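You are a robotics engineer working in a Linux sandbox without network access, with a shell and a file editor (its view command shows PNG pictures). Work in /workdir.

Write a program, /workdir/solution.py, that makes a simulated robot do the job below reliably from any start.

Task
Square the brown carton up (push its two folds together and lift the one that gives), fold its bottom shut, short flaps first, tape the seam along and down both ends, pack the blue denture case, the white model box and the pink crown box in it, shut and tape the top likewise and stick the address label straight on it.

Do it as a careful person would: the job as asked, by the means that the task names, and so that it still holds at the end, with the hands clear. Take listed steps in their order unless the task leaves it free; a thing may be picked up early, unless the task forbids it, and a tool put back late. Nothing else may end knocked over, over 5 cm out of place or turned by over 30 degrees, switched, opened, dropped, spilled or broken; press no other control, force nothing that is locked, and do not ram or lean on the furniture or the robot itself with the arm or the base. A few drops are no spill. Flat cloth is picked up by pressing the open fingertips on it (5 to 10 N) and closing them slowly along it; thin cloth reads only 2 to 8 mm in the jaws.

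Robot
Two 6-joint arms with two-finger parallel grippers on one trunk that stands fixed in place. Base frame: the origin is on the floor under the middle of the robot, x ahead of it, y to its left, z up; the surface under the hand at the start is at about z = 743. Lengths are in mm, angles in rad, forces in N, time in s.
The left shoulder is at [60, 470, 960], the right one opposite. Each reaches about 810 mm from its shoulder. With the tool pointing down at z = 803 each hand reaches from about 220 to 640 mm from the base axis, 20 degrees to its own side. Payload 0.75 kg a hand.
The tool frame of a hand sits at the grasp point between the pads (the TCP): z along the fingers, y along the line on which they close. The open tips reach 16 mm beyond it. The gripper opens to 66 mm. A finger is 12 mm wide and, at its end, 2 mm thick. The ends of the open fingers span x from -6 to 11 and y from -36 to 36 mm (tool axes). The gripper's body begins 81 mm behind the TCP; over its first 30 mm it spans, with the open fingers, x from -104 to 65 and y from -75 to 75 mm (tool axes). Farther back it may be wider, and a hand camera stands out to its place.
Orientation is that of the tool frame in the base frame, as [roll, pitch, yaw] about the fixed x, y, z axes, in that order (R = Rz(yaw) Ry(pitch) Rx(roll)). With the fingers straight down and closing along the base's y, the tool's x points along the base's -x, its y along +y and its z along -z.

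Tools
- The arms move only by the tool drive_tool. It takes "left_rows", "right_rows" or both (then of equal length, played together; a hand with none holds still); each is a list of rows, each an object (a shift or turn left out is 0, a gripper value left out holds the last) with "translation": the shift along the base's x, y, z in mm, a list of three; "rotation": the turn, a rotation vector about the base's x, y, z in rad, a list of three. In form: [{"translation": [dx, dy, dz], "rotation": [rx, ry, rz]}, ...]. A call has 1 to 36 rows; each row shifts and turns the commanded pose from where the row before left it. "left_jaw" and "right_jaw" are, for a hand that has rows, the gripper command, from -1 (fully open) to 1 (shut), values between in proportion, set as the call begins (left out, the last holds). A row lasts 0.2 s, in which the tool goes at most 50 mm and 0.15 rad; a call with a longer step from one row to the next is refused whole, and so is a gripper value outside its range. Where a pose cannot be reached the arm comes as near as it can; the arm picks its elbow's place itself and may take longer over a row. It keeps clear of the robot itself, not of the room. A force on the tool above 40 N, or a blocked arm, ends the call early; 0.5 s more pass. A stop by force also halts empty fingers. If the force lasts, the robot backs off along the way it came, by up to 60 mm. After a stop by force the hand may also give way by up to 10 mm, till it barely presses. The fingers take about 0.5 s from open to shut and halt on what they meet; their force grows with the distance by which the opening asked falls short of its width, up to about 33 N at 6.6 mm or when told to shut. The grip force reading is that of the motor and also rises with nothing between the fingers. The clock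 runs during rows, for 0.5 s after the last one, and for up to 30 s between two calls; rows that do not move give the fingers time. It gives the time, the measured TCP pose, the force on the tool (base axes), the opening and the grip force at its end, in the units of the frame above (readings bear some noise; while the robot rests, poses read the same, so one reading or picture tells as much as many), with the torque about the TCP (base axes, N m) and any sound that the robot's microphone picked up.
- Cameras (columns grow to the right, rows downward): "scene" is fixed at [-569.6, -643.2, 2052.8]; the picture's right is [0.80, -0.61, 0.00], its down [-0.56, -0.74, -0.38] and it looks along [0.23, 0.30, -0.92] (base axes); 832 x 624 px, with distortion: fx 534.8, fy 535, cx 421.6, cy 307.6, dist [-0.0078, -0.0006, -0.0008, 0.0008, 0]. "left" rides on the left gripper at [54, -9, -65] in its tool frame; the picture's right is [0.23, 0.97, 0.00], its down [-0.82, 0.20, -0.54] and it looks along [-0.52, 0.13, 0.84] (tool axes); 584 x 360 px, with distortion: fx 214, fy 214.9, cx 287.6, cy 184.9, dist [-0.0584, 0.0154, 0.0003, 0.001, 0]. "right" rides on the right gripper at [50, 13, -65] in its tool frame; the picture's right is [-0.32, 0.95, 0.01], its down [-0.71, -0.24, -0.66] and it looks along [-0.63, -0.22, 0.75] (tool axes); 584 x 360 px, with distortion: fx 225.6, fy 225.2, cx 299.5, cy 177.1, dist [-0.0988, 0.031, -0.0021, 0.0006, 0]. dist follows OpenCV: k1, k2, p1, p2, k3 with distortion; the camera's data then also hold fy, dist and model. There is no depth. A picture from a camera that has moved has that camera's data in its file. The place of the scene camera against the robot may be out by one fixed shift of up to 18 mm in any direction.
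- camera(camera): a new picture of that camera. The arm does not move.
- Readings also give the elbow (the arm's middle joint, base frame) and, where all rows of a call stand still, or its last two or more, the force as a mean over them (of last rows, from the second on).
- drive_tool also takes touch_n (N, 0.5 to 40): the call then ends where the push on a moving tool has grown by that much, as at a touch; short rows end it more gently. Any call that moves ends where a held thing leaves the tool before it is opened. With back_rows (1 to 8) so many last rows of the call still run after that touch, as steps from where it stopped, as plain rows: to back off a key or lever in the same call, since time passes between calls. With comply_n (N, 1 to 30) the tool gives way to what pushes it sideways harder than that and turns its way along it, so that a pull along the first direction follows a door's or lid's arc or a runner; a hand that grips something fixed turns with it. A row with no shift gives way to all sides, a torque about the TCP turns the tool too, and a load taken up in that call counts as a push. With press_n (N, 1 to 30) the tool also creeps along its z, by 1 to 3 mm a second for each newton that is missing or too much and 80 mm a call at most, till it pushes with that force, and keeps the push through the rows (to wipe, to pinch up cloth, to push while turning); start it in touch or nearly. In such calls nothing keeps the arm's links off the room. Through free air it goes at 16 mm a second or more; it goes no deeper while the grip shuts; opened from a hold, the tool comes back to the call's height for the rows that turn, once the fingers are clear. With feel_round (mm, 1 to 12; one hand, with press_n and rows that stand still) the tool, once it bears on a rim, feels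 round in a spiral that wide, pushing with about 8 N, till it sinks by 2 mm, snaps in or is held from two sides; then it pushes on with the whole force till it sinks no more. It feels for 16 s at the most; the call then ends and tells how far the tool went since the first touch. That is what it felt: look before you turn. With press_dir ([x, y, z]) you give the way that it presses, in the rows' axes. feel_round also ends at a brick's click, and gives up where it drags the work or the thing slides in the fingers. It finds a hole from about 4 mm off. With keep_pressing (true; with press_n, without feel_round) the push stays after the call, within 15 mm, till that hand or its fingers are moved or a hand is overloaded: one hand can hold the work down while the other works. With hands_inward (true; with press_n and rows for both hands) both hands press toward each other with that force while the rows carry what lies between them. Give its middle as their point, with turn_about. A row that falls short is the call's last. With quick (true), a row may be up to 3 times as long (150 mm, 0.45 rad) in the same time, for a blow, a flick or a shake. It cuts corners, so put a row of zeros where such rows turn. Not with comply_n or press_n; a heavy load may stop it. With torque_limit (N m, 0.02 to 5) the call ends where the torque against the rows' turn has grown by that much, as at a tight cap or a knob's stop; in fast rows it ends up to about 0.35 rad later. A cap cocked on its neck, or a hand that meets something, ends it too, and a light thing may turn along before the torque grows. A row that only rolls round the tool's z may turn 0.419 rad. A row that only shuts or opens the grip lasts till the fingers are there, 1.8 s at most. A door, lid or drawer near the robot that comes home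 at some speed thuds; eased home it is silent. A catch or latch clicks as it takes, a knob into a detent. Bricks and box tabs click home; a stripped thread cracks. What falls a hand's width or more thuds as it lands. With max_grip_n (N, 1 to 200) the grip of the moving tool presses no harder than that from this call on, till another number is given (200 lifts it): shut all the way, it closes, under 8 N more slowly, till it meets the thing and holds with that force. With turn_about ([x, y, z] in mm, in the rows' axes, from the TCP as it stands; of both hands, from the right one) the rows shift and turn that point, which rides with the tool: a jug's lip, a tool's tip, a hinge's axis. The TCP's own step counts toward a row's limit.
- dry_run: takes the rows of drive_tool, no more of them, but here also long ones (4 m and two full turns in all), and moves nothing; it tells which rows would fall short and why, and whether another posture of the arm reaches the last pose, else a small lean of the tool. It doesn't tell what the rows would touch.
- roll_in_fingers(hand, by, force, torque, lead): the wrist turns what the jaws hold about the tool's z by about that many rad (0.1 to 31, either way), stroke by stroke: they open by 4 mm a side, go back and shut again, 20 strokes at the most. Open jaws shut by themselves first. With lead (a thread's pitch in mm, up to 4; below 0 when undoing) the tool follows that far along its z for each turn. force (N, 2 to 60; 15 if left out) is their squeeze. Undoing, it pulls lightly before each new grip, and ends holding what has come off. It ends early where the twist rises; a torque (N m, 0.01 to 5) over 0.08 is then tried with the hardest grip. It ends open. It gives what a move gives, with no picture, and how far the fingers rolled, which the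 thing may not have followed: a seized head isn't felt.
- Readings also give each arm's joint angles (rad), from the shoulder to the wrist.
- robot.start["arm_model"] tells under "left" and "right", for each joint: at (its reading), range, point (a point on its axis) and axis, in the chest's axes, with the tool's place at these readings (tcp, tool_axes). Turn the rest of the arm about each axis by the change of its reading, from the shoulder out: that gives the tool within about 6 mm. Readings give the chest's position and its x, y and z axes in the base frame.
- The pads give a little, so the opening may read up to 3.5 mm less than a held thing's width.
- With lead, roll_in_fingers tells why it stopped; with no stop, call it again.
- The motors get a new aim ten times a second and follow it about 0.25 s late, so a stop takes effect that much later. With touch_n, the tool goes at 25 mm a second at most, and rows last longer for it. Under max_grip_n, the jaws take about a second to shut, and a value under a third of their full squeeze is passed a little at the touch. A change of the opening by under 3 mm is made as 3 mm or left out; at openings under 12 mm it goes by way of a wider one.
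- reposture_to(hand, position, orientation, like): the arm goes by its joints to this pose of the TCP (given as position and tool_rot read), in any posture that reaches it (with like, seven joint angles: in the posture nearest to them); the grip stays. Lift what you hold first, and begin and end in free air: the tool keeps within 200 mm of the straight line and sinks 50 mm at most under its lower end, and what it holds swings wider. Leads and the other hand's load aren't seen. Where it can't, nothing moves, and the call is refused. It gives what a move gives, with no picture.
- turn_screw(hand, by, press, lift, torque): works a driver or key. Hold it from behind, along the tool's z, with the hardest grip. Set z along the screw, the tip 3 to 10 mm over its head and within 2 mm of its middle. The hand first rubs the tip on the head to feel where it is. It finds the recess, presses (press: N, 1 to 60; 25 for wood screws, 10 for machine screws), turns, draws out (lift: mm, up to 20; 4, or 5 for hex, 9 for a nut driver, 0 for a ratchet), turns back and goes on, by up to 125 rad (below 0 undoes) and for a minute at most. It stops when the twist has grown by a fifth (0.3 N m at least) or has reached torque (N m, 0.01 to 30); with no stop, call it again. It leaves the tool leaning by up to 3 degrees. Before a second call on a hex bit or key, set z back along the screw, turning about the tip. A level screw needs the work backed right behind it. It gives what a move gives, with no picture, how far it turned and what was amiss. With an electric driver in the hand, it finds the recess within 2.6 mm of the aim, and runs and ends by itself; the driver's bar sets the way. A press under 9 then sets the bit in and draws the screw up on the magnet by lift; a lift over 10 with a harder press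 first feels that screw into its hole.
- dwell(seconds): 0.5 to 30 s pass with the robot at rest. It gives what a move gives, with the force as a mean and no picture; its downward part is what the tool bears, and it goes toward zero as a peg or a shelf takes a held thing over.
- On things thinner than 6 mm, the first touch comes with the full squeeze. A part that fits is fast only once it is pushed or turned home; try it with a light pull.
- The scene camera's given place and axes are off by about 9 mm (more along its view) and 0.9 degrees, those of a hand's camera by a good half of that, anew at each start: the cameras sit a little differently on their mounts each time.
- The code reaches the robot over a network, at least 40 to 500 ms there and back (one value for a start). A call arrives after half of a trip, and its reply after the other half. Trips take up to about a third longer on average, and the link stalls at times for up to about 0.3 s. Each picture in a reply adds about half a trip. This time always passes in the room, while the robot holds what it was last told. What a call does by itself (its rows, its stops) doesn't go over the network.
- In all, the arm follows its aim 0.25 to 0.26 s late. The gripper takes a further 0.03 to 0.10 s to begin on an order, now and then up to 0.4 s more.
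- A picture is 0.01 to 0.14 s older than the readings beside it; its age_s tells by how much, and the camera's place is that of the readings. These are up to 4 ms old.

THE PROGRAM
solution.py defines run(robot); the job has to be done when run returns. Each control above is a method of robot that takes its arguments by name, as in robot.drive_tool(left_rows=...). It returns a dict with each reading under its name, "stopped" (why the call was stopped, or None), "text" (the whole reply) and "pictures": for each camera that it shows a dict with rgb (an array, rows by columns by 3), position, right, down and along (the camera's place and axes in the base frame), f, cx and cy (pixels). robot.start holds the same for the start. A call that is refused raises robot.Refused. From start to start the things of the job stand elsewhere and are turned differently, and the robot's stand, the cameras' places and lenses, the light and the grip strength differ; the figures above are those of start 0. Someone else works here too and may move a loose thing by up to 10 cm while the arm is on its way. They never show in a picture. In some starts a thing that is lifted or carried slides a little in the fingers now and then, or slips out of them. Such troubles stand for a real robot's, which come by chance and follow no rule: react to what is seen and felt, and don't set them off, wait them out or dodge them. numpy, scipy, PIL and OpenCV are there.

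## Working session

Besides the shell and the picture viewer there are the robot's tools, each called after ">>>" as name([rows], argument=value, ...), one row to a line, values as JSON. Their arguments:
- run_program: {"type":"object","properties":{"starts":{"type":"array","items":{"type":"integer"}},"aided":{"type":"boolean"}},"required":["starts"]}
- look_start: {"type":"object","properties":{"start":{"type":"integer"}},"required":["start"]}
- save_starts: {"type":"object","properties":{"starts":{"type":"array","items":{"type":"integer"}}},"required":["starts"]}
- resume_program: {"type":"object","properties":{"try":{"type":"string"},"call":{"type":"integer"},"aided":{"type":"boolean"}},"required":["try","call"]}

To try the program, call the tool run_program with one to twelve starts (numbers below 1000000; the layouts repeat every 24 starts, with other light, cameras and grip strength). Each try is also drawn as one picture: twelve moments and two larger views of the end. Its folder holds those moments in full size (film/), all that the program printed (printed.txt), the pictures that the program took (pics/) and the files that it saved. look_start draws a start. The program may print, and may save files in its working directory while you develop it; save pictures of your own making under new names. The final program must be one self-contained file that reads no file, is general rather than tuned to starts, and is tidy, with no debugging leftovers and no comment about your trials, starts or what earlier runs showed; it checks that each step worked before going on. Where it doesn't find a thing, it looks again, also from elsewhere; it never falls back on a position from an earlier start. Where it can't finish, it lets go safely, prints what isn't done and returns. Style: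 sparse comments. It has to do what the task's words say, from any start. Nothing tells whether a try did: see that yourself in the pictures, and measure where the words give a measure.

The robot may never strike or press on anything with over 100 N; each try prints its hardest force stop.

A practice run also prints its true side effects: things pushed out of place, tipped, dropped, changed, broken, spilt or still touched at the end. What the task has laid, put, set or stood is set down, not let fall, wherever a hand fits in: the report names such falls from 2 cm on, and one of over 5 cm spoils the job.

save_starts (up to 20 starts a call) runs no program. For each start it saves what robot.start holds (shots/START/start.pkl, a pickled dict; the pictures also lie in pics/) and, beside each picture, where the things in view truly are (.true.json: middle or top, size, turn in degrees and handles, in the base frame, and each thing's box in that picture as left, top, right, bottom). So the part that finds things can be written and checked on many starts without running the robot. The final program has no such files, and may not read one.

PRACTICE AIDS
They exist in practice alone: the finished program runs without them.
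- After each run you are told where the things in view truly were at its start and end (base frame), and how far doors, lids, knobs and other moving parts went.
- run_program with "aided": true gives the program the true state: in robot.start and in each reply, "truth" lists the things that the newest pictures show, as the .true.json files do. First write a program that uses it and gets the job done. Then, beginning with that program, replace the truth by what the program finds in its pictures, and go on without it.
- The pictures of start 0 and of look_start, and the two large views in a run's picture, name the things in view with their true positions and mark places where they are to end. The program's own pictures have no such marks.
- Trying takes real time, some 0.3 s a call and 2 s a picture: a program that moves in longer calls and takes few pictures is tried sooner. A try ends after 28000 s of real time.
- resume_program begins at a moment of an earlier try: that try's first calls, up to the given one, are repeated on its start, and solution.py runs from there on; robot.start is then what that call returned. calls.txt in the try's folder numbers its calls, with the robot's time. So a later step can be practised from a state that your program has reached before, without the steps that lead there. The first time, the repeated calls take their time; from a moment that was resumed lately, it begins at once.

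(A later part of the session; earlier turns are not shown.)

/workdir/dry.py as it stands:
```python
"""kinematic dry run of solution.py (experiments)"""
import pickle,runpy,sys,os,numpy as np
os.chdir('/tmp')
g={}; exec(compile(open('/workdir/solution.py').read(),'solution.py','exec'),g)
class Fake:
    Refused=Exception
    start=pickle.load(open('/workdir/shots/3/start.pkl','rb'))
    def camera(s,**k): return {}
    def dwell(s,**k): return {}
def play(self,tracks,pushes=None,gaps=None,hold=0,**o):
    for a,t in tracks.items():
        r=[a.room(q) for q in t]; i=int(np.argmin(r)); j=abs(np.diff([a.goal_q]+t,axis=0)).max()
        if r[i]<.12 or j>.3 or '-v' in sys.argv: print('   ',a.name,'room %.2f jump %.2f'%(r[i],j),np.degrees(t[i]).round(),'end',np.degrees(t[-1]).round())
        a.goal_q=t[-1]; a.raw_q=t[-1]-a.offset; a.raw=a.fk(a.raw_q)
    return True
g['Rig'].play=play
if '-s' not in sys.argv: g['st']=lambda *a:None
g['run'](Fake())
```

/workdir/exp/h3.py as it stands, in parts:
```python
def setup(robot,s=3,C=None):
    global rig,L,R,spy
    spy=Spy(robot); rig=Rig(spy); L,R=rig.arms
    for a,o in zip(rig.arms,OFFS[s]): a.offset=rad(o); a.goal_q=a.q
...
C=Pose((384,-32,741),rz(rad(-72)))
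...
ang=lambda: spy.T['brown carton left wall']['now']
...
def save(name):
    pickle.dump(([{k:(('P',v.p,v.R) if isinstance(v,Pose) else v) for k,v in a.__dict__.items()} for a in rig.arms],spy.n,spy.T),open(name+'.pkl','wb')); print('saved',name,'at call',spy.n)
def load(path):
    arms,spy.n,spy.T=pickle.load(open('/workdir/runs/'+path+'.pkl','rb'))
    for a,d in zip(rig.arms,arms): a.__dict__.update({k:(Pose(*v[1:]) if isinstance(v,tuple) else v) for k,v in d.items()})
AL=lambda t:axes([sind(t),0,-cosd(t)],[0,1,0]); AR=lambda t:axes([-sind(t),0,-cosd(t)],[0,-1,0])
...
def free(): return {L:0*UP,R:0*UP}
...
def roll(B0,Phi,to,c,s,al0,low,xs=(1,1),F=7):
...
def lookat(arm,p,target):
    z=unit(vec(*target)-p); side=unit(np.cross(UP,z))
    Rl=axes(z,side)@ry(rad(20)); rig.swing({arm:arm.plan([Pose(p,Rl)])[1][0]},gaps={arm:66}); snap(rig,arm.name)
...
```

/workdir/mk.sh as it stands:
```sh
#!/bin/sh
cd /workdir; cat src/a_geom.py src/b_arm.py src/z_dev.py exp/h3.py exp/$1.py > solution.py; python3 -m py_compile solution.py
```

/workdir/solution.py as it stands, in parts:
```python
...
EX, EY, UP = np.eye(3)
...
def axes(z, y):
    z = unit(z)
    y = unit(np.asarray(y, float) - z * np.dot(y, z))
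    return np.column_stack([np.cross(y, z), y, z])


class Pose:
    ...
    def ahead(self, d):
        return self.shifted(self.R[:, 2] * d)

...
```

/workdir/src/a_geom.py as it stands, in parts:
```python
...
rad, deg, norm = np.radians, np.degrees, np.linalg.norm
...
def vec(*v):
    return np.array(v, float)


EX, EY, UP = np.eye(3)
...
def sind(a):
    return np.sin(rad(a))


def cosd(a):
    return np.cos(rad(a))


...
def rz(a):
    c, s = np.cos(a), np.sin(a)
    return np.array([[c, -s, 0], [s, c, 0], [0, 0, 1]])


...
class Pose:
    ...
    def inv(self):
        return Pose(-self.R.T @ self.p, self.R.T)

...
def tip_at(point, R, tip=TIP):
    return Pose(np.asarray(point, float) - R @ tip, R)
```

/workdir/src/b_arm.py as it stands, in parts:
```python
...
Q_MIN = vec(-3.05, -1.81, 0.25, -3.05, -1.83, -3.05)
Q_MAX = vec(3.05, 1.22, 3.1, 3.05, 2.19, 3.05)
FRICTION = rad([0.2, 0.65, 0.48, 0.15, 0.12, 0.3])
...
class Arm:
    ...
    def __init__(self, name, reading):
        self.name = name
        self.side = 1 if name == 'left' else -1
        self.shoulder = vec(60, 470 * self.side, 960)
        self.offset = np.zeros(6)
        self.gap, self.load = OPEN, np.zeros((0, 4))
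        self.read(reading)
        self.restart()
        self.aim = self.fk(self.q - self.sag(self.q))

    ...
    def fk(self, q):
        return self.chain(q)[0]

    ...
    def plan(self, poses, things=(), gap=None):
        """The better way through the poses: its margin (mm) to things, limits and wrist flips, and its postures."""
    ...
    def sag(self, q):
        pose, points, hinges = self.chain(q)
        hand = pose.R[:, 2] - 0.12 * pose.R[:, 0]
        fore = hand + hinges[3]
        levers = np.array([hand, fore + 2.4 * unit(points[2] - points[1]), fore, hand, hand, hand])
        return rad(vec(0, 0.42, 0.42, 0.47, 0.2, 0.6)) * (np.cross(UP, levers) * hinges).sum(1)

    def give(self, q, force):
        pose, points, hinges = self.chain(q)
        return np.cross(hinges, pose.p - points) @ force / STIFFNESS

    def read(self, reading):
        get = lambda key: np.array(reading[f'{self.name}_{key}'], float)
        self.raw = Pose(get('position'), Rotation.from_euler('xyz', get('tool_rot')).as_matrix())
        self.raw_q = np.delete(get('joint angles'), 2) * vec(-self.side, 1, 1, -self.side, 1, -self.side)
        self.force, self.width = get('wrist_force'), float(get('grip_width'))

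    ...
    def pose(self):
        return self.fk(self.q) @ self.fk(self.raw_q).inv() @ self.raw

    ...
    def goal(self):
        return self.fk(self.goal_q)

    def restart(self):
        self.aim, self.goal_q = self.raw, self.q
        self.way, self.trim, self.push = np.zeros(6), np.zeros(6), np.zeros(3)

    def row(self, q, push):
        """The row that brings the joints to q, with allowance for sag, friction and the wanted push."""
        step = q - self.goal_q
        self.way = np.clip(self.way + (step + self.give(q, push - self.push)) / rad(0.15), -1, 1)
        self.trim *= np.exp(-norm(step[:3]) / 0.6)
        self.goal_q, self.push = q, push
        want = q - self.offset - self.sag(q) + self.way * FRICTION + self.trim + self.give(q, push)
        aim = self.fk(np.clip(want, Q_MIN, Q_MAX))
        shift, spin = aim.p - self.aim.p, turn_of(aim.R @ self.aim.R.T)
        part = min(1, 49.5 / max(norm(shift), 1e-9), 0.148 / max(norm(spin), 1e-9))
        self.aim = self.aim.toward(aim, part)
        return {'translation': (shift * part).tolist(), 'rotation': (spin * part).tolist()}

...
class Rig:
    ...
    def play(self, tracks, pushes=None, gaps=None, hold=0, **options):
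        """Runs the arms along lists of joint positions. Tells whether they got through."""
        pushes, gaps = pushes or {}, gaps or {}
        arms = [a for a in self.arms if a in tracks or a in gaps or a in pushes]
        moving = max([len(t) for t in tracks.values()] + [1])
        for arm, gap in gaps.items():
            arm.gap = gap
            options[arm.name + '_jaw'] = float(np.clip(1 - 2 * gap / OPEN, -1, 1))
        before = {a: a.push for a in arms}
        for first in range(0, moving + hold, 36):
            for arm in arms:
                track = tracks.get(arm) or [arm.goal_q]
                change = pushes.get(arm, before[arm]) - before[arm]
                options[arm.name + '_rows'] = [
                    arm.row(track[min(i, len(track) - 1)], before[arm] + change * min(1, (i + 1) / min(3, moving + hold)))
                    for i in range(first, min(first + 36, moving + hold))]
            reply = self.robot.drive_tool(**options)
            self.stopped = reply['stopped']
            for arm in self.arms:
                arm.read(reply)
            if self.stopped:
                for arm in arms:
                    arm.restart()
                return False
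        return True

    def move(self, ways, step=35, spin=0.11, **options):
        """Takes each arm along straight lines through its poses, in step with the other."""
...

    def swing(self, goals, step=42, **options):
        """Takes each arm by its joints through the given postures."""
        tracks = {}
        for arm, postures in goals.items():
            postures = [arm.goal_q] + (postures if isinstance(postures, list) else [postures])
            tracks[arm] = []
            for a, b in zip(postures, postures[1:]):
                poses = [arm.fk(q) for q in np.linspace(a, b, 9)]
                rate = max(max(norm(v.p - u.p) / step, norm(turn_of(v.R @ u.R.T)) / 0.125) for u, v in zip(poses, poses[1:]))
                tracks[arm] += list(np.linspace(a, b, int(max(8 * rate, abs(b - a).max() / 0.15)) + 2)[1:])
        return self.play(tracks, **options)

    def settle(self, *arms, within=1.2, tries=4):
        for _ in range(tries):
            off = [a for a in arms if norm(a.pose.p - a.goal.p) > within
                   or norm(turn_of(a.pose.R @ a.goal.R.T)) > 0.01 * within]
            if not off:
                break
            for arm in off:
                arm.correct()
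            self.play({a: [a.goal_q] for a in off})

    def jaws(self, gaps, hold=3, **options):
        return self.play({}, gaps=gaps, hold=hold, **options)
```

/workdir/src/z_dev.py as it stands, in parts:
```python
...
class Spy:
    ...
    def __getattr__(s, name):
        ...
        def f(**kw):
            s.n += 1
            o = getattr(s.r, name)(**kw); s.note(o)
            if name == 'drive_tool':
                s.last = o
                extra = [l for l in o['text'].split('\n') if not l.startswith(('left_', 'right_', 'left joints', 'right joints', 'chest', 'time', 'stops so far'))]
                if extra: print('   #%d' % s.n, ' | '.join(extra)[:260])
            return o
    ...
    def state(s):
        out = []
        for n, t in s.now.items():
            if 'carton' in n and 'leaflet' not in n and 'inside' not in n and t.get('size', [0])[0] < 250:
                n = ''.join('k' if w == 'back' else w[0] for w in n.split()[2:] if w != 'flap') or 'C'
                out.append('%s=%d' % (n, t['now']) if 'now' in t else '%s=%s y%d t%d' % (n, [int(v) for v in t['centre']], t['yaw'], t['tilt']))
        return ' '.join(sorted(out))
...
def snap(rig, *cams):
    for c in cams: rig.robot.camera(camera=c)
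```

```bash
cd /workdir
python3 - <<'EOF'
s=open('src/b_arm.py').read()
a=s.index("    def swing("); b=s.index("    def settle(")
s=s[:a]+'''    def swing(self, goals, gaps=None):
        """Takes each arm by its joints to the given posture."""
        for arm, q in goals.items():
            want = arm.want(q, np.zeros(3))
            aim = arm.fk(want)
            reply = self.robot.reposture_to(hand=arm.name, position=aim.p.tolist(),
                                            orientation=Rotation.from_matrix(aim.R).as_euler('xyz').tolist(),
                                            like=np.insert(want * arm.signs, 2, 0).tolist())
            arm.aim = aim
            self.note(reply, [arm])
        if gaps:
            self.jaws(gaps)

'''+s[b:]
s=s.replace('''            reply = self.robot.drive_tool(**options)
            self.stopped = reply['stopped']
            for arm in self.arms:
                arm.read(reply)
            if self.stopped:
                for arm in arms:
                    arm.restart()
                return False
        return True
''','''            if not self.note(self.robot.drive_tool(**options), arms):
                return False
        return True

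    def note(self, reply, moved):
        self.stopped = reply['stopped'] or ('out of reach' if 'out of reach' in reply['text'] else None)
        for arm in self.arms:
            arm.read(reply)
        if self.stopped:
            for arm in moved:
                arm.restart()
        return not self.stopped
''')
s=s.replace('''    def row(self, q, push):
        """The row that brings the joints to q, with allowance for sag, friction and the wanted push."""
''','''    def want(self, q, push):
        """The command that brings the joints to q, with allowance for sag, friction and the wanted push."""
''').replace('''        want = q - self.offset - self.sag(q) + self.way * FRICTION + self.trim + self.give(q, push)
        aim = self.fk(np.clip(want, Q_MIN, Q_MAX))
''','''        return np.clip(q - self.offset - self.sag(q) + self.way * FRICTION + self.trim + self.give(q, push), Q_MIN, Q_MAX)

    def row(self, q, push):
        aim = self.fk(self.want(q, push))
''').replace("* vec(-self.side, 1, 1, -self.side, 1, -self.side)","* self.signs").replace("        self.offset = np.zeros(6)\n","        self.signs = vec(-self.side, 1, 1, -self.side, 1, -self.side)\n        self.offset = np.zeros(6)\n")
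open('src/b_arm.py','w').write(s)
s=open('src/z_dev.py').read()
s=s.replace("if name == 'drive_tool':","if name in ('drive_tool', 'reposture_to'):")
open('src/z_dev.py','w').write(s)
s=open('dry.py').read()
s=s.replace("g['Rig'].play=play","g['Rig'].play=play\ng['Rig'].swing=lambda s,goals,gaps=None:play(s,{a:list(np.linspace(a.goal_q,q,40)) for a,q in goals.items()})")
open('dry.py','w').write(s)
EOF
./mk.sh e10; python3 dry.py | grep room
```

```text
    right room 0.03 jump 0.07 [  10.   44.   64. -103. -102.  115.] end [  10.   44.   64. -103. -102.  115.]
```

>>> resume_program(try="015_start3", call=32, aided=true)

```text
start 3: the program ran to its end; ended at 141 s after 37 calls; force stops 0; side effects: none; picture: runs/024_start3/film.png
truly, at the start (base frame, mm): brown carton middle [384.0, -32.0, 743.0], turned -72.0 degrees; blue denture case middle [373.0, 136.0, 761.0], turned 132.0 degrees; brown carton inside top [347.0, -44.0, 815.0], turned -72.0 degrees; white model box middle [559.0, 181.0, 765.0], turned -59.0 degrees; pink crown box middle [458.0, 172.0, 754.0], turned 147.0 degrees; address label middle [696.0, 163.0, 816.0], turned -87.0 degrees; brown carton back bottom flap middle [351.0, -190.0, 752.0], turned to 0.0 degrees (shut 90.0, open 0.0); brown carton front bottom flap middle [307.0, -57.0, 743.0], turned to 0.0 degrees (shut 90.0, open 0.0); brown carton left bottom flap middle [301.0, -28.0, 749.0], turned to 0.0 degrees (shut 90.0, open 0.0); brown carton back wall middle [428.0, -164.0, 752.0], turned to 178.0 degrees (shut 90.0, open 0.0); brown carton left wall middle [375.0, -3.0, 749.0], turned to 2.0 degrees (shut 90.0, open 0.0); brown carton right bottom flap middle [365.0, -217.0, 745.0], turned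 to -0.0 degrees (shut 90.0, open 0.0); brown carton left top flap middle [448.0, 21.0, 749.0], turned to 0.0 degrees (shut 90.0, open 0.0); brown carton right wall middle [438.0, -193.0, 745.0], turned to 2.0 degrees (shut 90.0, open 0.0); brown carton back top flap middle [506.0, -139.0, 752.0], turned to 0.0 degrees (shut 90.0, open 0.0); brown carton front top flap middle [461.0, -6.0, 743.0], turned to 0.0 degrees (shut 90.0, open 0.0)
truly, at the end (base frame, mm): brown carton middle [338.0, -30.0, 858.0], turned -64.0 degrees; blue denture case middle [380.0, 150.0, 761.0], turned 135.0 degrees; brown carton inside top [403.0, 1.0, 897.0], turned -64.0 degrees; white model box middle [559.0, 181.0, 765.0], turned -59.0 degrees; pink crown box middle [458.0, 172.0, 754.0], turned 147.0 degrees; address label middle [696.0, 163.0, 816.0], turned -87.0 degrees; brown carton left bottom flap middle [360.0, 87.0, 935.0], turned to -0.1 degrees (shut 90.0, open 0.0); brown carton right bottom flap middle [450.0, -96.0, 935.0], turned to 0.6 degrees (shut 90.0, open 0.0); brown carton back bottom flap middle [472.0, 21.0, 939.0], turned to 0.1 degrees (shut 90.0, open 0.0); brown carton front bottom flap middle [339.0, -30.0, 939.0], turned to 0.8 degrees (shut 90.0, open 0.0); brown carton left wall middle [361.0, 87.0, 858.0], turned to 84.5 degrees (shut 90.0, open 0.0); brown carton right wall middle [450.0, -96.0, 858.0], turned to 84.5 degrees (shut 90.0, open 0.0); brown carton back wall middle [472.0, 21.0, 858.0], turned to 95.5 degrees (shut 90.0, open 0.0); brown carton left top flap middle [360.0, 87.0, 780.0], turned to 0.0 degrees (shut 90.0, open 0.0); brown carton right top flap middle [450.0, -96.0, 780.0], turned to 0.2 degrees (shut 90.0, open 0.0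); red tape gun middle [450.0, -368.0, 770.0], turned 13.0 degrees
truly, parts that move: brown carton back bottom flap turns from 90 (shut) to 0 (open) degrees: 0 at the start, 0 to 0.1 on the way, 0.1 at the end; brown carton front bottom flap turns from 90 (shut) to 0 (open) degrees: 0 at the start, 0 to 0.9 on the way, 0.8 at the end; brown carton left bottom flap turns from 90 (shut) to 0 (open) degrees: 0 at the start, -0.1 to 0 on the way, -0.1 at the end; brown carton back wall turns from 90 (shut) to 0 (open) degrees: 178 at the start, 90.2 to 178 on the way, 95.5 at the end; brown carton left wall turns from 90 (shut) to 0 (open) degrees: 2 at the start, 2 to 89.8 on the way, 84.5 at the end; brown carton right bottom flap turns from 90 (shut) to 0 (open) degrees: -0 at the start, -0 to 0.6 on the way, 0.6 at the end; brown carton left top flap turns from 90 (shut) to 0 (open) degrees: 0 at the start, 0 to 0 on the way, 0 at the end; brown carton right wall turns from 90 (shut) to 0 (open) degrees: 2 at the start, 2 to 89.8 on the way, 84.5 at the end
[431.  -99.5 815. ] [[0.29, 0.0, 0.96], [-0.96, 0.0, 0.29], [0.0, -1.0, 0.0]]
41 clamp [-25.  26. 115.] [185.  21. 109.] [ 6.  2. -6.] C=[429, -97, 743] y-73 t0 lw=89
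qerr [-0. -0. -0. -0.  1. -0.] [-0.  0.  1.  0.  0. -0.]
42 r [-30.  31. 160.] [179.  32. 156.] [ 5. -0. -5.] C=[407, -93, 793] y-70 t15 lw=86
43 r [-45.  54. 180.] [164.  55. 176.] [ 4. -9.  2.] C=[362, -90, 863] y-69 t59 lw=84
44 r [-56.  58. 140.] [154.  59. 135.] [  5. -11.   2.] C=[349, -84, 877] y-69 t89 lw=83
45 down [-56.  60. 120.] [154.  60. 118.] [ 6. -5.  4.] C=[350, -85, 860] y-69 t90 lw=84
47 free [-81.  62. 269.] [180.  59. 264.] [-0.  1. -4.] C=[351, -84, 858] y-69 t90 lw=84
50  [-155.   37.  304.] [180.  59. 265.] [-1.  2. -4.] C=[351, -84, 858] y-69 t90 lw=84
saved a at call 50
[420.  -64.5 903.5] -69.3453956238801
54 90 [-155.   37.  304.] [ 97.  27. 170.] [ 4. -8.  1.] C=[339, -34, 858] y-64 t90 lw=84
[-7. -6.  1.]
55 rel [-155.   37.  304.] [143.  28. 204.] [-2. 10. -0.] C=[339, -33, 858] y-64 t90 lw=84
56 112 [-155.   37.  304.] [ 97.  26. 151.] [ 1. -0.  3.] C=[339, -33, 858] y-64 t90 lw=84
[-0. -1.  3.]
57 rel [-155.   37.  304.] [144.  29. 204.] [-2. 11. -1.] C=[338, -31, 858] y-64 t90 lw=84
58 135 [-155.   37.  304.] [103.  27. 135.] [1. 1. 3.] C=[338, -31, 858] y-64 t90 lw=84
[ 1. -1.  3.]
59 rel [-155.   37.  304.] [144.  28. 205.] [-1.  7. -2.] C=[338, -30, 858] y-64 t90 lw=84
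64 150 [-17.  24. 152.] [189.  30. 290.] [ 0.  0. -4.] C=[338, -30, 858] y-64 t90 ft=1 lw=84
[ 6. -7. 18.]
65 rel [-58.  19. 208.] [189.  30. 290.] [-0.  0. -4.] C=[338, -30, 858] y-64 t90 ft=1 lw=84
69  [-156.   38.  303.] [189.  30. 290.] [-0.  1. -4.] C=[338, -30, 858] y-64 t90 lw=84
saved b at call 69
```

```bash
cd /workdir
cat >> exp/h3.py <<'EOF'
def stand():
    T=spy.T; g=lambda n:vec(*T['brown carton '+n]['centre'])
    l,r=g('left wall'),g('right wall'); x=r-l
    return Pose((l+r)/2+UP*45.5,rz(np.arctan2(x[1],x[0])))
def fl(S,side,psi,r=45,t=25,off=0,half=100,y=0):
    p=vec(side*(half-r*sind(psi)+(9+off)*cosd(psi)),y*side,r*cosd(psi)+(9+off)*sind(psi)+1.5)
    return S@tip_at(p,(AL if side<0 else AR)(t),vec(3,0,12))
def both(f): return {L:f(-1),R:f(1)}
def sf(tag): print(spy.n,tag,(C.R.T@L.force).round()[::2],(C.R.T@R.force).round()[::2],(R.pose.p-R.goal.p).round(),' '.join(w for w in spy.state().split() if not w.endswith('=0') and w[:2] not in('kw','rw')))
EOF
cat > exp/e15.py <<'EOF'
def run(robot):
    setup(robot); load('024_start3/a')
    S=stand()
    rig.swing({a:a.plan([fl(S,s,0,130,40,30),fl(S,s,0,45,40,25),fl(S,s,135,45,25)])[1][0] for a,s in((L,-1),(R,1))},gaps={L:20,R:20})
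    rig.move(both(lambda s:fl(S,s,0,38,40,12)))
    last=0
    for top in (45,80,105,135):
        rig.move(both(lambda s:[fl(S,s,p,38,40-p/10) for p in np.linspace(0,top,7)]),step=10); sf(top)
        rig.move(both(lambda s:[fl(S,s,p,38,40-p/10,3) for p in np.linspace(top,0,5)]),step=12); sf('rel')
    rig.move(both(lambda s:fl(S,s,0,130,40,40)))
    lookat(L,vec(370,110,1060),(420,-70,880)); sf(''); save('a')
EOF
./mk.sh e15; python3 dry.py | grep -i "room\|fail"
```

```text
    right room 0.03 jump 0.02 [  10.   44.   64. -103. -102.  115.] end [  18.   25.   67. -140.  -90.   87.]
```

>>> resume_program(try="024_start3", call=50, aided=true)

```text
start 3: the program ran to its end; ended at 134 s after 16 calls; force stops 0; side effects: none; picture: runs/025_start3/film.png
truly, at the start (base frame, mm): brown carton middle [384.0, -32.0, 743.0], turned -72.0 degrees; blue denture case middle [373.0, 136.0, 761.0], turned 132.0 degrees; brown carton inside top [347.0, -44.0, 815.0], turned -72.0 degrees; white model box middle [559.0, 181.0, 765.0], turned -59.0 degrees; pink crown box middle [458.0, 172.0, 754.0], turned 147.0 degrees; address label middle [696.0, 163.0, 816.0], turned -87.0 degrees; brown carton back bottom flap middle [351.0, -190.0, 752.0], turned to 0.0 degrees (shut 90.0, open 0.0); brown carton front bottom flap middle [307.0, -57.0, 743.0], turned to 0.0 degrees (shut 90.0, open 0.0); brown carton left bottom flap middle [301.0, -28.0, 749.0], turned to 0.0 degrees (shut 90.0, open 0.0); brown carton back wall middle [428.0, -164.0, 752.0], turned to 178.0 degrees (shut 90.0, open 0.0); brown carton left wall middle [375.0, -3.0, 749.0], turned to 2.0 degrees (shut 90.0, open 0.0); brown carton right bottom flap middle [365.0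, -217.0, 745.0], turned to -0.0 degrees (shut 90.0, open 0.0); brown carton left top flap middle [448.0, 21.0, 749.0], turned to 0.0 degrees (shut 90.0, open 0.0); brown carton right wall middle [438.0, -193.0, 745.0], turned to 2.0 degrees (shut 90.0, open 0.0); brown carton back top flap middle [506.0, -139.0, 752.0], turned to 0.0 degrees (shut 90.0, open 0.0); brown carton front top flap middle [461.0, -6.0, 743.0], turned to 0.0 degrees (shut 90.0, open 0.0)
truly, at the end (base frame, mm): brown carton middle [358.0, -133.0, 858.0], turned 3.0 degrees; blue denture case middle [381.0, 145.0, 761.0], turned 136.0 degrees; white model box middle [559.0, 181.0, 765.0], turned -59.0 degrees; pink crown box middle [458.0, 172.0, 754.0], turned 147.0 degrees; address label middle [696.0, 163.0, 816.0], turned -87.0 degrees; brown carton front bottom flap middle [358.0, -134.0, 939.0], turned to -1.0 degrees (shut 90.0, open 0.0); brown carton back bottom flap middle [415.0, -1.0, 939.0], turned to 0.1 degrees (shut 90.0, open 0.0); brown carton right bottom flap middle [487.0, -62.0, 935.0], turned to 1.4 degrees (shut 90.0, open 0.0); brown carton right wall middle [488.0, -62.0, 858.0], turned to 63.1 degrees (shut 90.0, open 0.0); brown carton back wall middle [415.0, -1.0, 858.0], turned to 116.9 degrees (shut 90.0, open 0.0); brown carton left bottom flap middle [286.0, -72.0, 935.0], turned to 1.3 degrees (shut 90.0, open 0.0); brown carton left wall middle [285.0, -72.0, 858.0], turned to 63.1 degrees (shut 90.0, open 0.0); brown carton right top flap middle [488.0, -62.0, 780.0], turned to 0.2 degrees (shut 90.0, open 0.0); brown carton front top flap middle [358.0, -134.0, 776.0], turned to -0.9 degrees (shut 90.0, open 0.0); brown carton back top flap middle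 [415.0, -2.0, 776.0], turned to 1.0 degrees (shut 90.0, open 0.0); red tape gun middle [450.0, -368.0, 770.0], turned 13.0 degrees
truly, parts that move: brown carton back bottom flap turns from 90 (shut) to 0 (open) degrees: 0 at the start, -1.9 to 0.1 on the way, 0.1 at the end; brown carton front bottom flap turns from 90 (shut) to 0 (open) degrees: 0 at the start, -1.5 to 0.9 on the way, -1 at the end; brown carton left bottom flap turns from 90 (shut) to 0 (open) degrees: 0 at the start, 0 to 3.4 on the way, 1.3 at the end; brown carton back wall turns from 90 (shut) to 0 (open) degrees: 178 at the start, 90.2 to 178 on the way, 116.9 at the end; brown carton left wall turns from 90 (shut) to 0 (open) degrees: 2 at the start, 2 to 89.8 on the way, 63.1 at the end; brown carton right bottom flap turns from 90 (shut) to 0 (open) degrees: -0 at the start, -0 to 3.4 on the way, 1.4 at the end; brown carton left top flap turns from 90 (shut) to 0 (open) degrees: 0 at the start, 0 to 0 on the way, 0 at the end; brown carton right wall turns from 90 (shut) to 0 (open) degrees: 2 at the start, 2 to 89.8 on the way, 63.1 at the end
55 45 [-9.  2.] [ 3. -0.] [ 3. -3. -0.] C=[338, -89, 858] y-29 t90 lb=3 lw=47 rb=3
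56 rel [ 9. -0.] [-1.  1.] [-1.  0. -0.] C=[342, -92, 859] y-28 t90 lb=1 lw=62 rb=1
57 80 [-10.   4.] [3. 2.] [ 5. -3.  2.] C=[353, -85, 858] y-16 t90 kb=-1 lb=3 lw=35 rb=1
58 rel [ 9. -1.] [-0.  1.] [-1. -0. -3.] C=[369, -110, 858] y-20 t90 kb=-1 lb=1 lw=65 rb=1
59 105 [-10.  -1.] [2. 5.] [ 9. -4.  9.] C=[362, -96, 858] y-10 t90 fb=-1 ft=-1 kb=-1 lb=1 lw=36 rb=2
60 rel [ 9. -2.] [-1.  1.] [-0. -1. -5.] C=[369, -113, 858] y-18 t90 fb=-1 ft=-1 kb=-1 lb=1 lw=63 rb=1
61 135 [-10.  13.] [ 3. 22.] [ 3.  5. 24.] C=[357, -120, 858] y6 t90 fb=-1 ft=-2 kt=2 lb=1 lw=45 rb=2
62 rel [ 9. -0.] [0. 1.] [ 0.  0. -2.] C=[358, -133, 858] y3 t90 fb=-1 kt=1 lb=1 lw=63 rb=1
66  [-1. -1.] [-1. -4.] [-1.  1. -2.] C=[358, -133, 858] y3 t90 fb=-1 kt=1 lb=1 lw=63 rb=1
saved a at call 66
```

```bash
cd /workdir; cat >> exp/h3.py <<'EOF'
def fl(S,side,psi,r=48,off=0,half=100,skew=0,tmin=30):
    t=np.clip(108-psi*1.0,tmin,82)
    corner=vec(3+5*np.clip((t+psi-90)/4,-1,1),0,16)
    p=vec(side*(-r*sind(psi)+(4+off)*cosd(psi)),0,r*cosd(psi)+(4+off)*sind(psi)+1.5)
    return S@Pose((side*half,0,0),rz(rad(skew)))@tip_at(p,(AL if side<0 else AR)(t),corner)
EOF
cat > exp/e15.py <<'EOF'
def run(robot):
    setup(robot); load('024_start3/a')
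    S=stand(); sk=ang()-90
    rig.swing({a:a.plan([fl(S,s,0,60,30),fl(S,s,0),fl(S,s,45),fl(S,s,90),fl(S,s,135)])[1][0] for a,s in((L,-1),(R,1))},gaps={L:62,R:62})
    rig.move(both(lambda s:fl(S,s,0,48,10,skew=sk)))
    rig.move(both(lambda s:fl(S,s,0,skew=sk)),step=5)
    P=lambda psi,F:both(lambda s:-S.R@vec(s*cosd(psi),0,sind(psi))*F)
    now=0
    for top in (20,45,80,105,135):
        for mid in (now+5,top):
            rig.move(both(lambda s:[fl(S,s,p) for p in np.linspace(now,mid,int(mid-now)//15+2)[1:]]),step=8,pushes=P(mid,3)); now=mid
        sf(top)
        if top<45: continue
        rig.move(both(lambda s:[fl(S,s,p,48,3) for p in np.linspace(top,top/3,5)]),step=12,pushes=free()); sf('rel')
        now=spy.T['brown carton left bottom flap']['now']
        rig.move(both(lambda s:[fl(S,s,p) for p in np.linspace(top/3,now,3)]),step=12)
    rig.move(both(lambda s:[fl(S,s,60,48,20),fl(S,s,40,100,60)]))
    lookat(L,vec(370,110,1060),(420,-70,880)); sf(''); save('a')
EOF
./mk.sh e15; python3 dry.py | grep -i "room\|fail"
```

```text
    right room 0.03 jump 0.11 [  10.   44.   64. -103. -102.  115.] end [   9.   39.   83.   77.   95. -124.]
    left room 0.11 jump 0.57 [ -52.   31.   74.  168.  -47. -157.] end [ -52.   31.   74.  168.  -47. -157.]
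    left room 0.11 jump 0.41 [ -52.   31.   74.  168.  -47. -157.] end [-45.  21. 117.  35. -45. -22.]
    left room 0.11 jump 0.43 [ -52.   32.   74.  168.  -45. -156.] end [ -52.   32.   76.  167.  -44. -156.]
    left room 0.11 jump 0.52 [ -52.   31.   74.  168.  -46. -157.] end [-46.  19. 114.  45. -33. -33.]
    left room 0.11 jump 0.43 [ -52.   32.   74.  168.  -45. -156.] end [ -52.   32.   81.  166.  -39. -153.]
    left room 0.11 jump 0.49 [ -52.   32.   74.  168.  -46. -156.] end [-47.  19. 107.  71. -21. -59.]
    left room 0.57 jump 0.54 [ -49.   19.   95.  141.  -24. -130.] end [-46.   9. 107.  82. -22. -73.]
```

>>> resume_program(try="024_start3", call=50, aided=true)

```text
start 3: the program ran to its end; ended at 155 s after 27 calls; force stops 0; side effects: none; picture: runs/026_start3/film.png
truly, at the start (base frame, mm): brown carton middle [384.0, -32.0, 743.0], turned -72.0 degrees; blue denture case middle [373.0, 136.0, 761.0], turned 132.0 degrees; brown carton inside top [347.0, -44.0, 815.0], turned -72.0 degrees; white model box middle [559.0, 181.0, 765.0], turned -59.0 degrees; pink crown box middle [458.0, 172.0, 754.0], turned 147.0 degrees; address label middle [696.0, 163.0, 816.0], turned -87.0 degrees; brown carton back bottom flap middle [351.0, -190.0, 752.0], turned to 0.0 degrees (shut 90.0, open 0.0); brown carton front bottom flap middle [307.0, -57.0, 743.0], turned to 0.0 degrees (shut 90.0, open 0.0); brown carton left bottom flap middle [301.0, -28.0, 749.0], turned to 0.0 degrees (shut 90.0, open 0.0); brown carton back wall middle [428.0, -164.0, 752.0], turned to 178.0 degrees (shut 90.0, open 0.0); brown carton left wall middle [375.0, -3.0, 749.0], turned to 2.0 degrees (shut 90.0, open 0.0); brown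 carton right bottom flap middle [365.0, -217.0, 745.0], turned to -0.0 degrees (shut 90.0, open 0.0); brown carton left top flap middle [448.0, 21.0, 749.0], turned to 0.0 degrees (shut 90.0, open 0.0); brown carton right wall middle [438.0, -193.0, 745.0], turned to 2.0 degrees (shut 90.0, open 0.0); brown carton back top flap middle [506.0, -139.0, 752.0], turned to 0.0 degrees (shut 90.0, open 0.0); brown carton front top flap middle [461.0, -6.0, 743.0], turned to 0.0 degrees (shut 90.0, open 0.0)
truly, at the end (base frame, mm): brown carton middle [346.0, -86.0, 858.0], turned -66.0 degrees; blue denture case middle [381.0, 145.0, 761.0], turned 136.0 degrees; white model box middle [559.0, 181.0, 765.0], turned -59.0 degrees; pink crown box middle [458.0, 172.0, 754.0], turned 147.0 degrees; address label middle [696.0, 163.0, 816.0], turned -87.0 degrees; brown carton right bottom flap middle [443.0, -124.0, 917.0], turned to 60.9 degrees (shut 90.0, open 0.0); brown carton back bottom flap middle [480.0, -34.0, 939.0], turned to -1.4 degrees (shut 90.0, open 0.0); brown carton front bottom flap middle [345.0, -87.0, 939.0], turned to -1.5 degrees (shut 90.0, open 0.0); brown carton right wall middle [454.0, -153.0, 858.0], turned to 86.8 degrees (shut 90.0, open 0.0); brown carton left bottom flap middle [381.0, 6.0, 921.0], turned to 53.5 degrees (shut 90.0, open 0.0); brown carton back wall middle [480.0, -34.0, 858.0], turned to 93.2 degrees (shut 90.0, open 0.0); brown carton left wall middle [371.0, 33.0, 858.0], turned to 86.8 degrees (shut 90.0, open 0.0); brown carton right top flap middle [454.0, -153.0, 780.0], turned to 0.2 degrees (shut 90.0, open 0.0); brown carton back top flap middle [479.0, -35.0, 776.0], turned to 1.0 degrees (shut 90.0, open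 0.0); brown carton front top flap middle [346.0, -86.0, 776.0], turned to 0.5 degrees (shut 90.0, open 0.0); brown carton left top flap middle [371.0, 33.0, 780.0], turned to 0.0 degrees (shut 90.0, open 0.0)
truly, parts that move: brown carton back bottom flap turns from 90 (shut) to 0 (open) degrees: 0 at the start, -1.7 to 0 on the way, -1.4 at the end; brown carton front bottom flap turns from 90 (shut) to 0 (open) degrees: 0 at the start, -1.5 to 0.9 on the way, -1.5 at the end; brown carton left bottom flap turns from 90 (shut) to 0 (open) degrees: 0 at the start, 0 to 103.3 on the way, 53.5 at the end; brown carton back wall turns from 90 (shut) to 0 (open) degrees: 178 at the start, 91.6 to 178 on the way, 93.2 at the end; brown carton left wall turns from 90 (shut) to 0 (open) degrees: 2 at the start, 2 to 88.4 on the way, 86.8 at the end; brown carton right bottom flap turns from 90 (shut) to 0 (open) degrees: -0 at the start, -0 to 116.6 on the way, 60.9 at the end; brown carton left top flap turns from 90 (shut) to 0 (open) degrees: 0 at the start, 0 to 0 on the way, 0 at the end; brown carton right wall turns from 90 (shut) to 0 (open) degrees: 2 at the start, 2 to 88.4 on the way, 86.8 at the end
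57 20 [-13.   2.] [ 7. -3.] [ 4. -6. -6.] C=[353, -86, 862] y-67 t90 lb=16 lw=88 rb=14
59 45 [-5. -3.] [ 5. -1.] [ 6. -6. -1.] C=[352, -82, 858] y-67 t90 kt=1 lb=43 lw=87 rb=31
60 rel [ 7. -3.] [-0.  2.] [-2. -0. -2.] C=[348, -82, 858] y-67 t90 ft=1 lb=19 lw=87 rb=12
63 80 [-11.   3.] [4. 5.] [ 5. -3.  3.] C=[348, -78, 858] y-67 t90 fb=-1 kt=2 lb=72 lw=86 rb=64
64 rel [2. 3.] [-1.  3.] [-0.  0. -1.] C=[346, -79, 858] y-66 t90 fb=-1 ft=1 kt=1 lb=35 lw=86 rb=31
67 105 [-0.  9.] [-0.  6.] [ 4. -2.  2.] C=[345, -81, 858] y-66 t90 fb=-1 ft=1 kt=1 lb=90 lw=87 rb=98
68 rel [2. 2.] [0. 3.] [-0. -0. -2.] C=[344, -80, 858] y-66 t90 fb=-1 ft=1 lb=46 lw=86 rb=49
71 135 [5. 6.] [-3. 15.] [ 6.  5. 14.] C=[347, -83, 858] y-66 t90 fb=-1 kb=-1 kt=2 lb=103 lw=87 rb=116
72 rel [ 8. -3.] [-0.  2.] [ 0. -0. -2.] C=[346, -86, 858] y-66 t90 fb=-1 kb=-1 kt=1 lb=53 lw=86 rb=60
77  [-0. -0.] [-1. -2.] [ 1. -0. -2.] C=[346, -86, 858] y-66 t90 fb=-1 kb=-1 kt=1 lb=53 lw=86 rb=60
saved a at call 77
```

```bash
cd /workdir
cat >> exp/h3.py <<'EOF'
def lf(S,side,psi,r=50,off=0,t=42):
    corner=vec(3+5*np.clip((t+psi-90)/4,-1,1),0,16)
    p=vec(side*(70-r*sind(psi)+(4+off)*cosd(psi)),0,r*cosd(psi)+(4+off)*sind(psi)+1.5)
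    return S@Pose(R=rz(rad(-90)))@tip_at(p,(AL if side<0 else AR)(t),corner)
EOF
cat > exp/e16.py <<'EOF'
def run(robot):
    setup(robot); load('026_start3/a')
    S=stand()
    for n,t in spy.T.items():
        if 'flap' in n and ('left' in n or 'back' in n): print(n[13:],*[(S.inv()@vec(*p)).round() for p in (t['centre'],t['pivot'],t['handles'][0])])
    rig.swing({a:a.plan([lf(S,s,0,110,30),lf(S,s,0),lf(S,s,45),lf(S,s,90)])[1][0] for a,s in((L,-1),(R,1))},gaps={L:62,R:62})
    rig.move(both(lambda s:lf(S,s,0,50,12)))
    rig.move(both(lambda s:lf(S,s,0)),step=5)
    P=lambda psi,F:both(lambda s:-S.R@vec(0,-s*cosd(psi),sind(psi))*F)
    for psi in (5,12,20,35,50,70,88):
        rig.move(both(lambda s:lf(S,s,psi)),step=6,pushes=P(psi,3)); sf(psi)
        if psi==20: snap(rig,'left')
    save('a')
    rig.move(both(lambda s:[lf(S,s,p,50,5) for p in (70,50,30)]),step=12,pushes=free()); sf('rel')
    rig.move(both(lambda s:lf(S,s,0,120,30)))
    lookat(L,vec(370,110,1060),(420,-70,880)); sf(''); save('b')
EOF
./mk.sh e16; python3 dry.py | grep -i "room\|fail\|flap"
```

```text
back bottom flap [ 4. 72. 36.] [ 4. 72. -0.] [36. 73. 62.]
left bottom flap [-73.  -2.  18.] [-102.    0.   -4.] [-50.  20.  34.]
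left top flap [-102.    0. -124.] [-102.    0.  -88.] [-102.    0. -150.]
back top flap [   4.   71. -128.] [  4.  72. -92.] [   4.   71. -154.]
    left room -1.14 jump 0.06 [-36.  93. -51. -67. 141.  67.] end [-36.  93. -51. -67. 141.  67.]Traceback (most recent call last):
  File "/workdir/dry.py", line 19, in <module>
    g['run'](Fake())
    ~~~~~~~~^^^^^^^^
  File "solution.py", line 482, in run
    rig.move(both(lambda s:lf(S,s,0,50,12)))
    ~~~~~~~~^^^^^^^^^^^^^^^^^^^^^^^^^^^^^^^^
  File "solution.py", line 318, in move
    raise Failed(f'the {arm.name} arm does not reach {b.p.round()}')
Failed: the left arm does not reach [502. -20. 966.]
```

>>> resume_program(try="026_start3", call=77, aided=true)

```text
start 3: the program crashed; ended at 162 s after 3 calls; force stops 0; side effects: wj carton back bottom is still touched; picture: runs/027_start3/film.png
truly, at the start (base frame, mm): brown carton middle [384.0, -32.0, 743.0], turned -72.0 degrees; blue denture case middle [373.0, 136.0, 761.0], turned 132.0 degrees; brown carton inside top [347.0, -44.0, 815.0], turned -72.0 degrees; white model box middle [559.0, 181.0, 765.0], turned -59.0 degrees; pink crown box middle [458.0, 172.0, 754.0], turned 147.0 degrees; address label middle [696.0, 163.0, 816.0], turned -87.0 degrees; brown carton back bottom flap middle [351.0, -190.0, 752.0], turned to 0.0 degrees (shut 90.0, open 0.0); brown carton front bottom flap middle [307.0, -57.0, 743.0], turned to 0.0 degrees (shut 90.0, open 0.0); brown carton left bottom flap middle [301.0, -28.0, 749.0], turned to 0.0 degrees (shut 90.0, open 0.0); brown carton back wall middle [428.0, -164.0, 752.0], turned to 178.0 degrees (shut 90.0, open 0.0); brown carton left wall middle [375.0, -3.0, 749.0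], turned to 2.0 degrees (shut 90.0, open 0.0); brown carton right bottom flap middle [365.0, -217.0, 745.0], turned to -0.0 degrees (shut 90.0, open 0.0); brown carton left top flap middle [448.0, 21.0, 749.0], turned to 0.0 degrees (shut 90.0, open 0.0); brown carton right wall middle [438.0, -193.0, 745.0], turned to 2.0 degrees (shut 90.0, open 0.0); brown carton back top flap middle [506.0, -139.0, 752.0], turned to 0.0 degrees (shut 90.0, open 0.0); brown carton front top flap middle [461.0, -6.0, 743.0], turned to 0.0 degrees (shut 90.0, open 0.0)
truly, at the end (base frame, mm): brown carton middle [341.0, -92.0, 858.0], turned -68.0 degrees; blue denture case middle [381.0, 145.0, 761.0], turned 136.0 degrees; white model box middle [559.0, 181.0, 765.0], turned -59.0 degrees; pink crown box middle [458.0, 172.0, 754.0], turned 147.0 degrees; address label middle [696.0, 163.0, 816.0], turned -87.0 degrees; brown carton front bottom flap middle [340.0, -93.0, 939.0], turned to -1.5 degrees (shut 90.0, open 0.0); brown carton left bottom flap middle [381.0, 0.0, 921.0], turned to 53.4 degrees (shut 90.0, open 0.0); brown carton left wall middle [371.0, 27.0, 858.0], turned to 87.9 degrees (shut 90.0, open 0.0); brown carton back bottom flap middle [475.0, -44.0, 939.0], turned to 2.1 degrees (shut 90.0, open 0.0); brown carton right bottom flap middle [436.0, -133.0, 917.0], turned to 60.9 degrees (shut 90.0, open 0.0); brown carton back wall middle [476.0, -44.0, 858.0], turned to 92.1 degrees (shut 90.0, open 0.0); brown carton left top flap middle [371.0, 27.0, 780.0], turned to 0.0 degrees (shut 90.0, open 0.0); brown carton right wall middle [447.0, -163.0, 858.0], turned to 87.9 degrees (shut 90.0, open 0.0); brown carton front top flap middle [343.0, -92.0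, 776.0], turned to 2.4 degrees (shut 90.0, open 0.0); brown carton back top flap middle [477.0, -43.0, 776.0], turned to -2.1 degrees (shut 90.0, open 0.0); brown carton right top flap middle [446.0, -163.0, 780.0], turned to 0.2 degrees (shut 90.0, open 0.0)
truly, parts that move: brown carton back bottom flap turns from 90 (shut) to 0 (open) degrees: 0 at the start, -1.7 to 2.1 on the way, 2.1 at the end; brown carton front bottom flap turns from 90 (shut) to 0 (open) degrees: 0 at the start, -1.5 to 0.9 on the way, -1.5 at the end; brown carton left bottom flap turns from 90 (shut) to 0 (open) degrees: 0 at the start, 0 to 103.3 on the way, 53.4 at the end; brown carton back wall turns from 90 (shut) to 0 (open) degrees: 178 at the start, 91.6 to 178 on the way, 92.1 at the end; brown carton left wall turns from 90 (shut) to 0 (open) degrees: 2 at the start, 2 to 88.4 on the way, 87.9 at the end; brown carton right bottom flap turns from 90 (shut) to 0 (open) degrees: -0 at the start, -0 to 116.6 on the way, 60.9 at the end; brown carton left top flap turns from 90 (shut) to 0 (open) degrees: 0 at the start, 0 to 0 on the way, 0 at the end; brown carton right wall turns from 90 (shut) to 0 (open) degrees: 2 at the start, 2 to 88.4 on the way, 87.9 at the end
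back bottom flap [ 4. 72. 36.] [ 4. 72. -0.] [36. 73. 62.]
left bottom flap [-73.  -2.  18.] [-102.    0.   -4.] [-50.  20.  34.]
left top flap [-102.    0. -124.] [-102.    0.  -88.] [-102.    0. -150.]
back top flap [   4.   71. -128.] [  4.  72. -92.] [   4.   71. -154.]
Traceback (most recent call last):
  File "solution.py", line 482, in run
    rig.move(both(lambda s:lf(S,s,0,50,12)))
    ~~~~~~~~^^^^^^^^^^^^^^^^^^^^^^^^^^^^^^^^
  File "solution.py", line 318, in move
    raise Failed(f'the {arm.name} arm does not reach {b.p.round()}')
<run_path>.Failed: the left arm does not reach [502. -20. 966.]
```

```bash
cd /workdir
cat >> exp/h3.py <<'EOF'
def pinch(S,e,s,psi,t=50,x=60,r=42,back=0):
    f=vec(0,-s*sind(psi),cosd(psi)); z=-(e*EX*sind(t)+f*cosd(t)); xx=e*EX*cosd(t)-f*sind(t)
    return (S@tip_at(vec(e*x,s*72,0)+r*f,axes(z,np.cross(z,xx)))).ahead(-back)
EOF
cat > exp/e16.py <<'EOF'
def run(robot):
    setup(robot); load('026_start3/a')
    S=stand(); k=1
    rig.swing({a:a.plan([pinch(S,e,k*e,0,back=80)]+[pinch(S,e,k*e,p) for p in (0,20,40,60,80)])[1][0] for a,e in((L,-1),(R,1))},gaps={L:30,R:30})
    rig.move(both(lambda e:pinch(S,e,k*e,0)),step=15)
    rig.jaws({L:3,R:3}); sf('grip')
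    for psi in (8,16,25,35,50,65,80):
        rig.move(both(lambda e:pinch(S,e,k*e,psi)),step=6,spin=.06); sf(psi)
        if psi==25: snap(rig,'left')
    save('a')
    rig.move(both(lambda e:[pinch(S,e,k*e,p) for p in (65,50,40)]),step=12); sf('rel')
    rig.jaws({L:20,R:20})
    rig.move(both(lambda e:pinch(S,e,k*e,40,back=90)))
    lookat(L,vec(370,110,1060),(420,-70,880)); sf(''); save('b')
EOF
./mk.sh e16; python3 dry.py -v 2>&1| grep -i "room\|fail\|flap" | awk 'NR<5||NR>18'; sed -i 's/k=1/k=-1/' solution.py;  python3 dry.py 2>&1| grep -i "room\|fail\|flap"; ./mk.sh e16
```

```text
    left room 1.02 jump 0.02 [-44.   7.  85. -14.  66.  34.] end [-60.   2. 112. -15.  17.  18.]
    right room 0.11 jump 0.09 [  19.   49.   37. -130.  -97.   90.] end [  19.   49.   37. -130.  -97.   90.]
    left room 0.93 jump 0.04 [-61.  17. 102. -18.  12.  21.] end [-61.  17. 102. -18.  12.  21.]
    right room 0.15 jump 0.05 [  20.   48.   40. -130.  -95.   89.] end [  25.   48.   48. -130.  -86.   86.]
    left room 0.53 jump 0.07 [-39.  39.  94. -99.  66.  54.] end [-45.  25.  98. -81.  42.  60.]
    right room 0.69 jump 0.18 [ 25.  30. 112. -62. -59. -45.] end [  25.   27.   95. -104.  -52.   24.]
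    left room 0.85 jump 0.07 [-43.  21. 102. -80.  44.  60.] end [-37.  13. 107. -75.  49.  59.]
    right room 0.75 jump 0.06 [  15.   17.  101. -110.  -61.   25.] end [  15.   17.  101. -110.  -61.   25.]
    left room 0.99 jump 0.03 [-37.  13. 107. -75.  49.  59.] end [-44.   7.  85. -14.  66.  34.]
    left room 0.87 jump 0.46 [-50.  20.  99.  -6.   8.  31.] end [-52.  20. 101.  41.   7. -13.]
    left room 0.86 jump 0.45 [-56.  21. 103.  95.  13. -61.] end [-56.  21. 103.  95.  13. -61.]
    raise Failed(f'the {arm.name} arm does not reach {b.p.round()}')
Failed: the right arm does not reach [ 424. -132.  913.]
```

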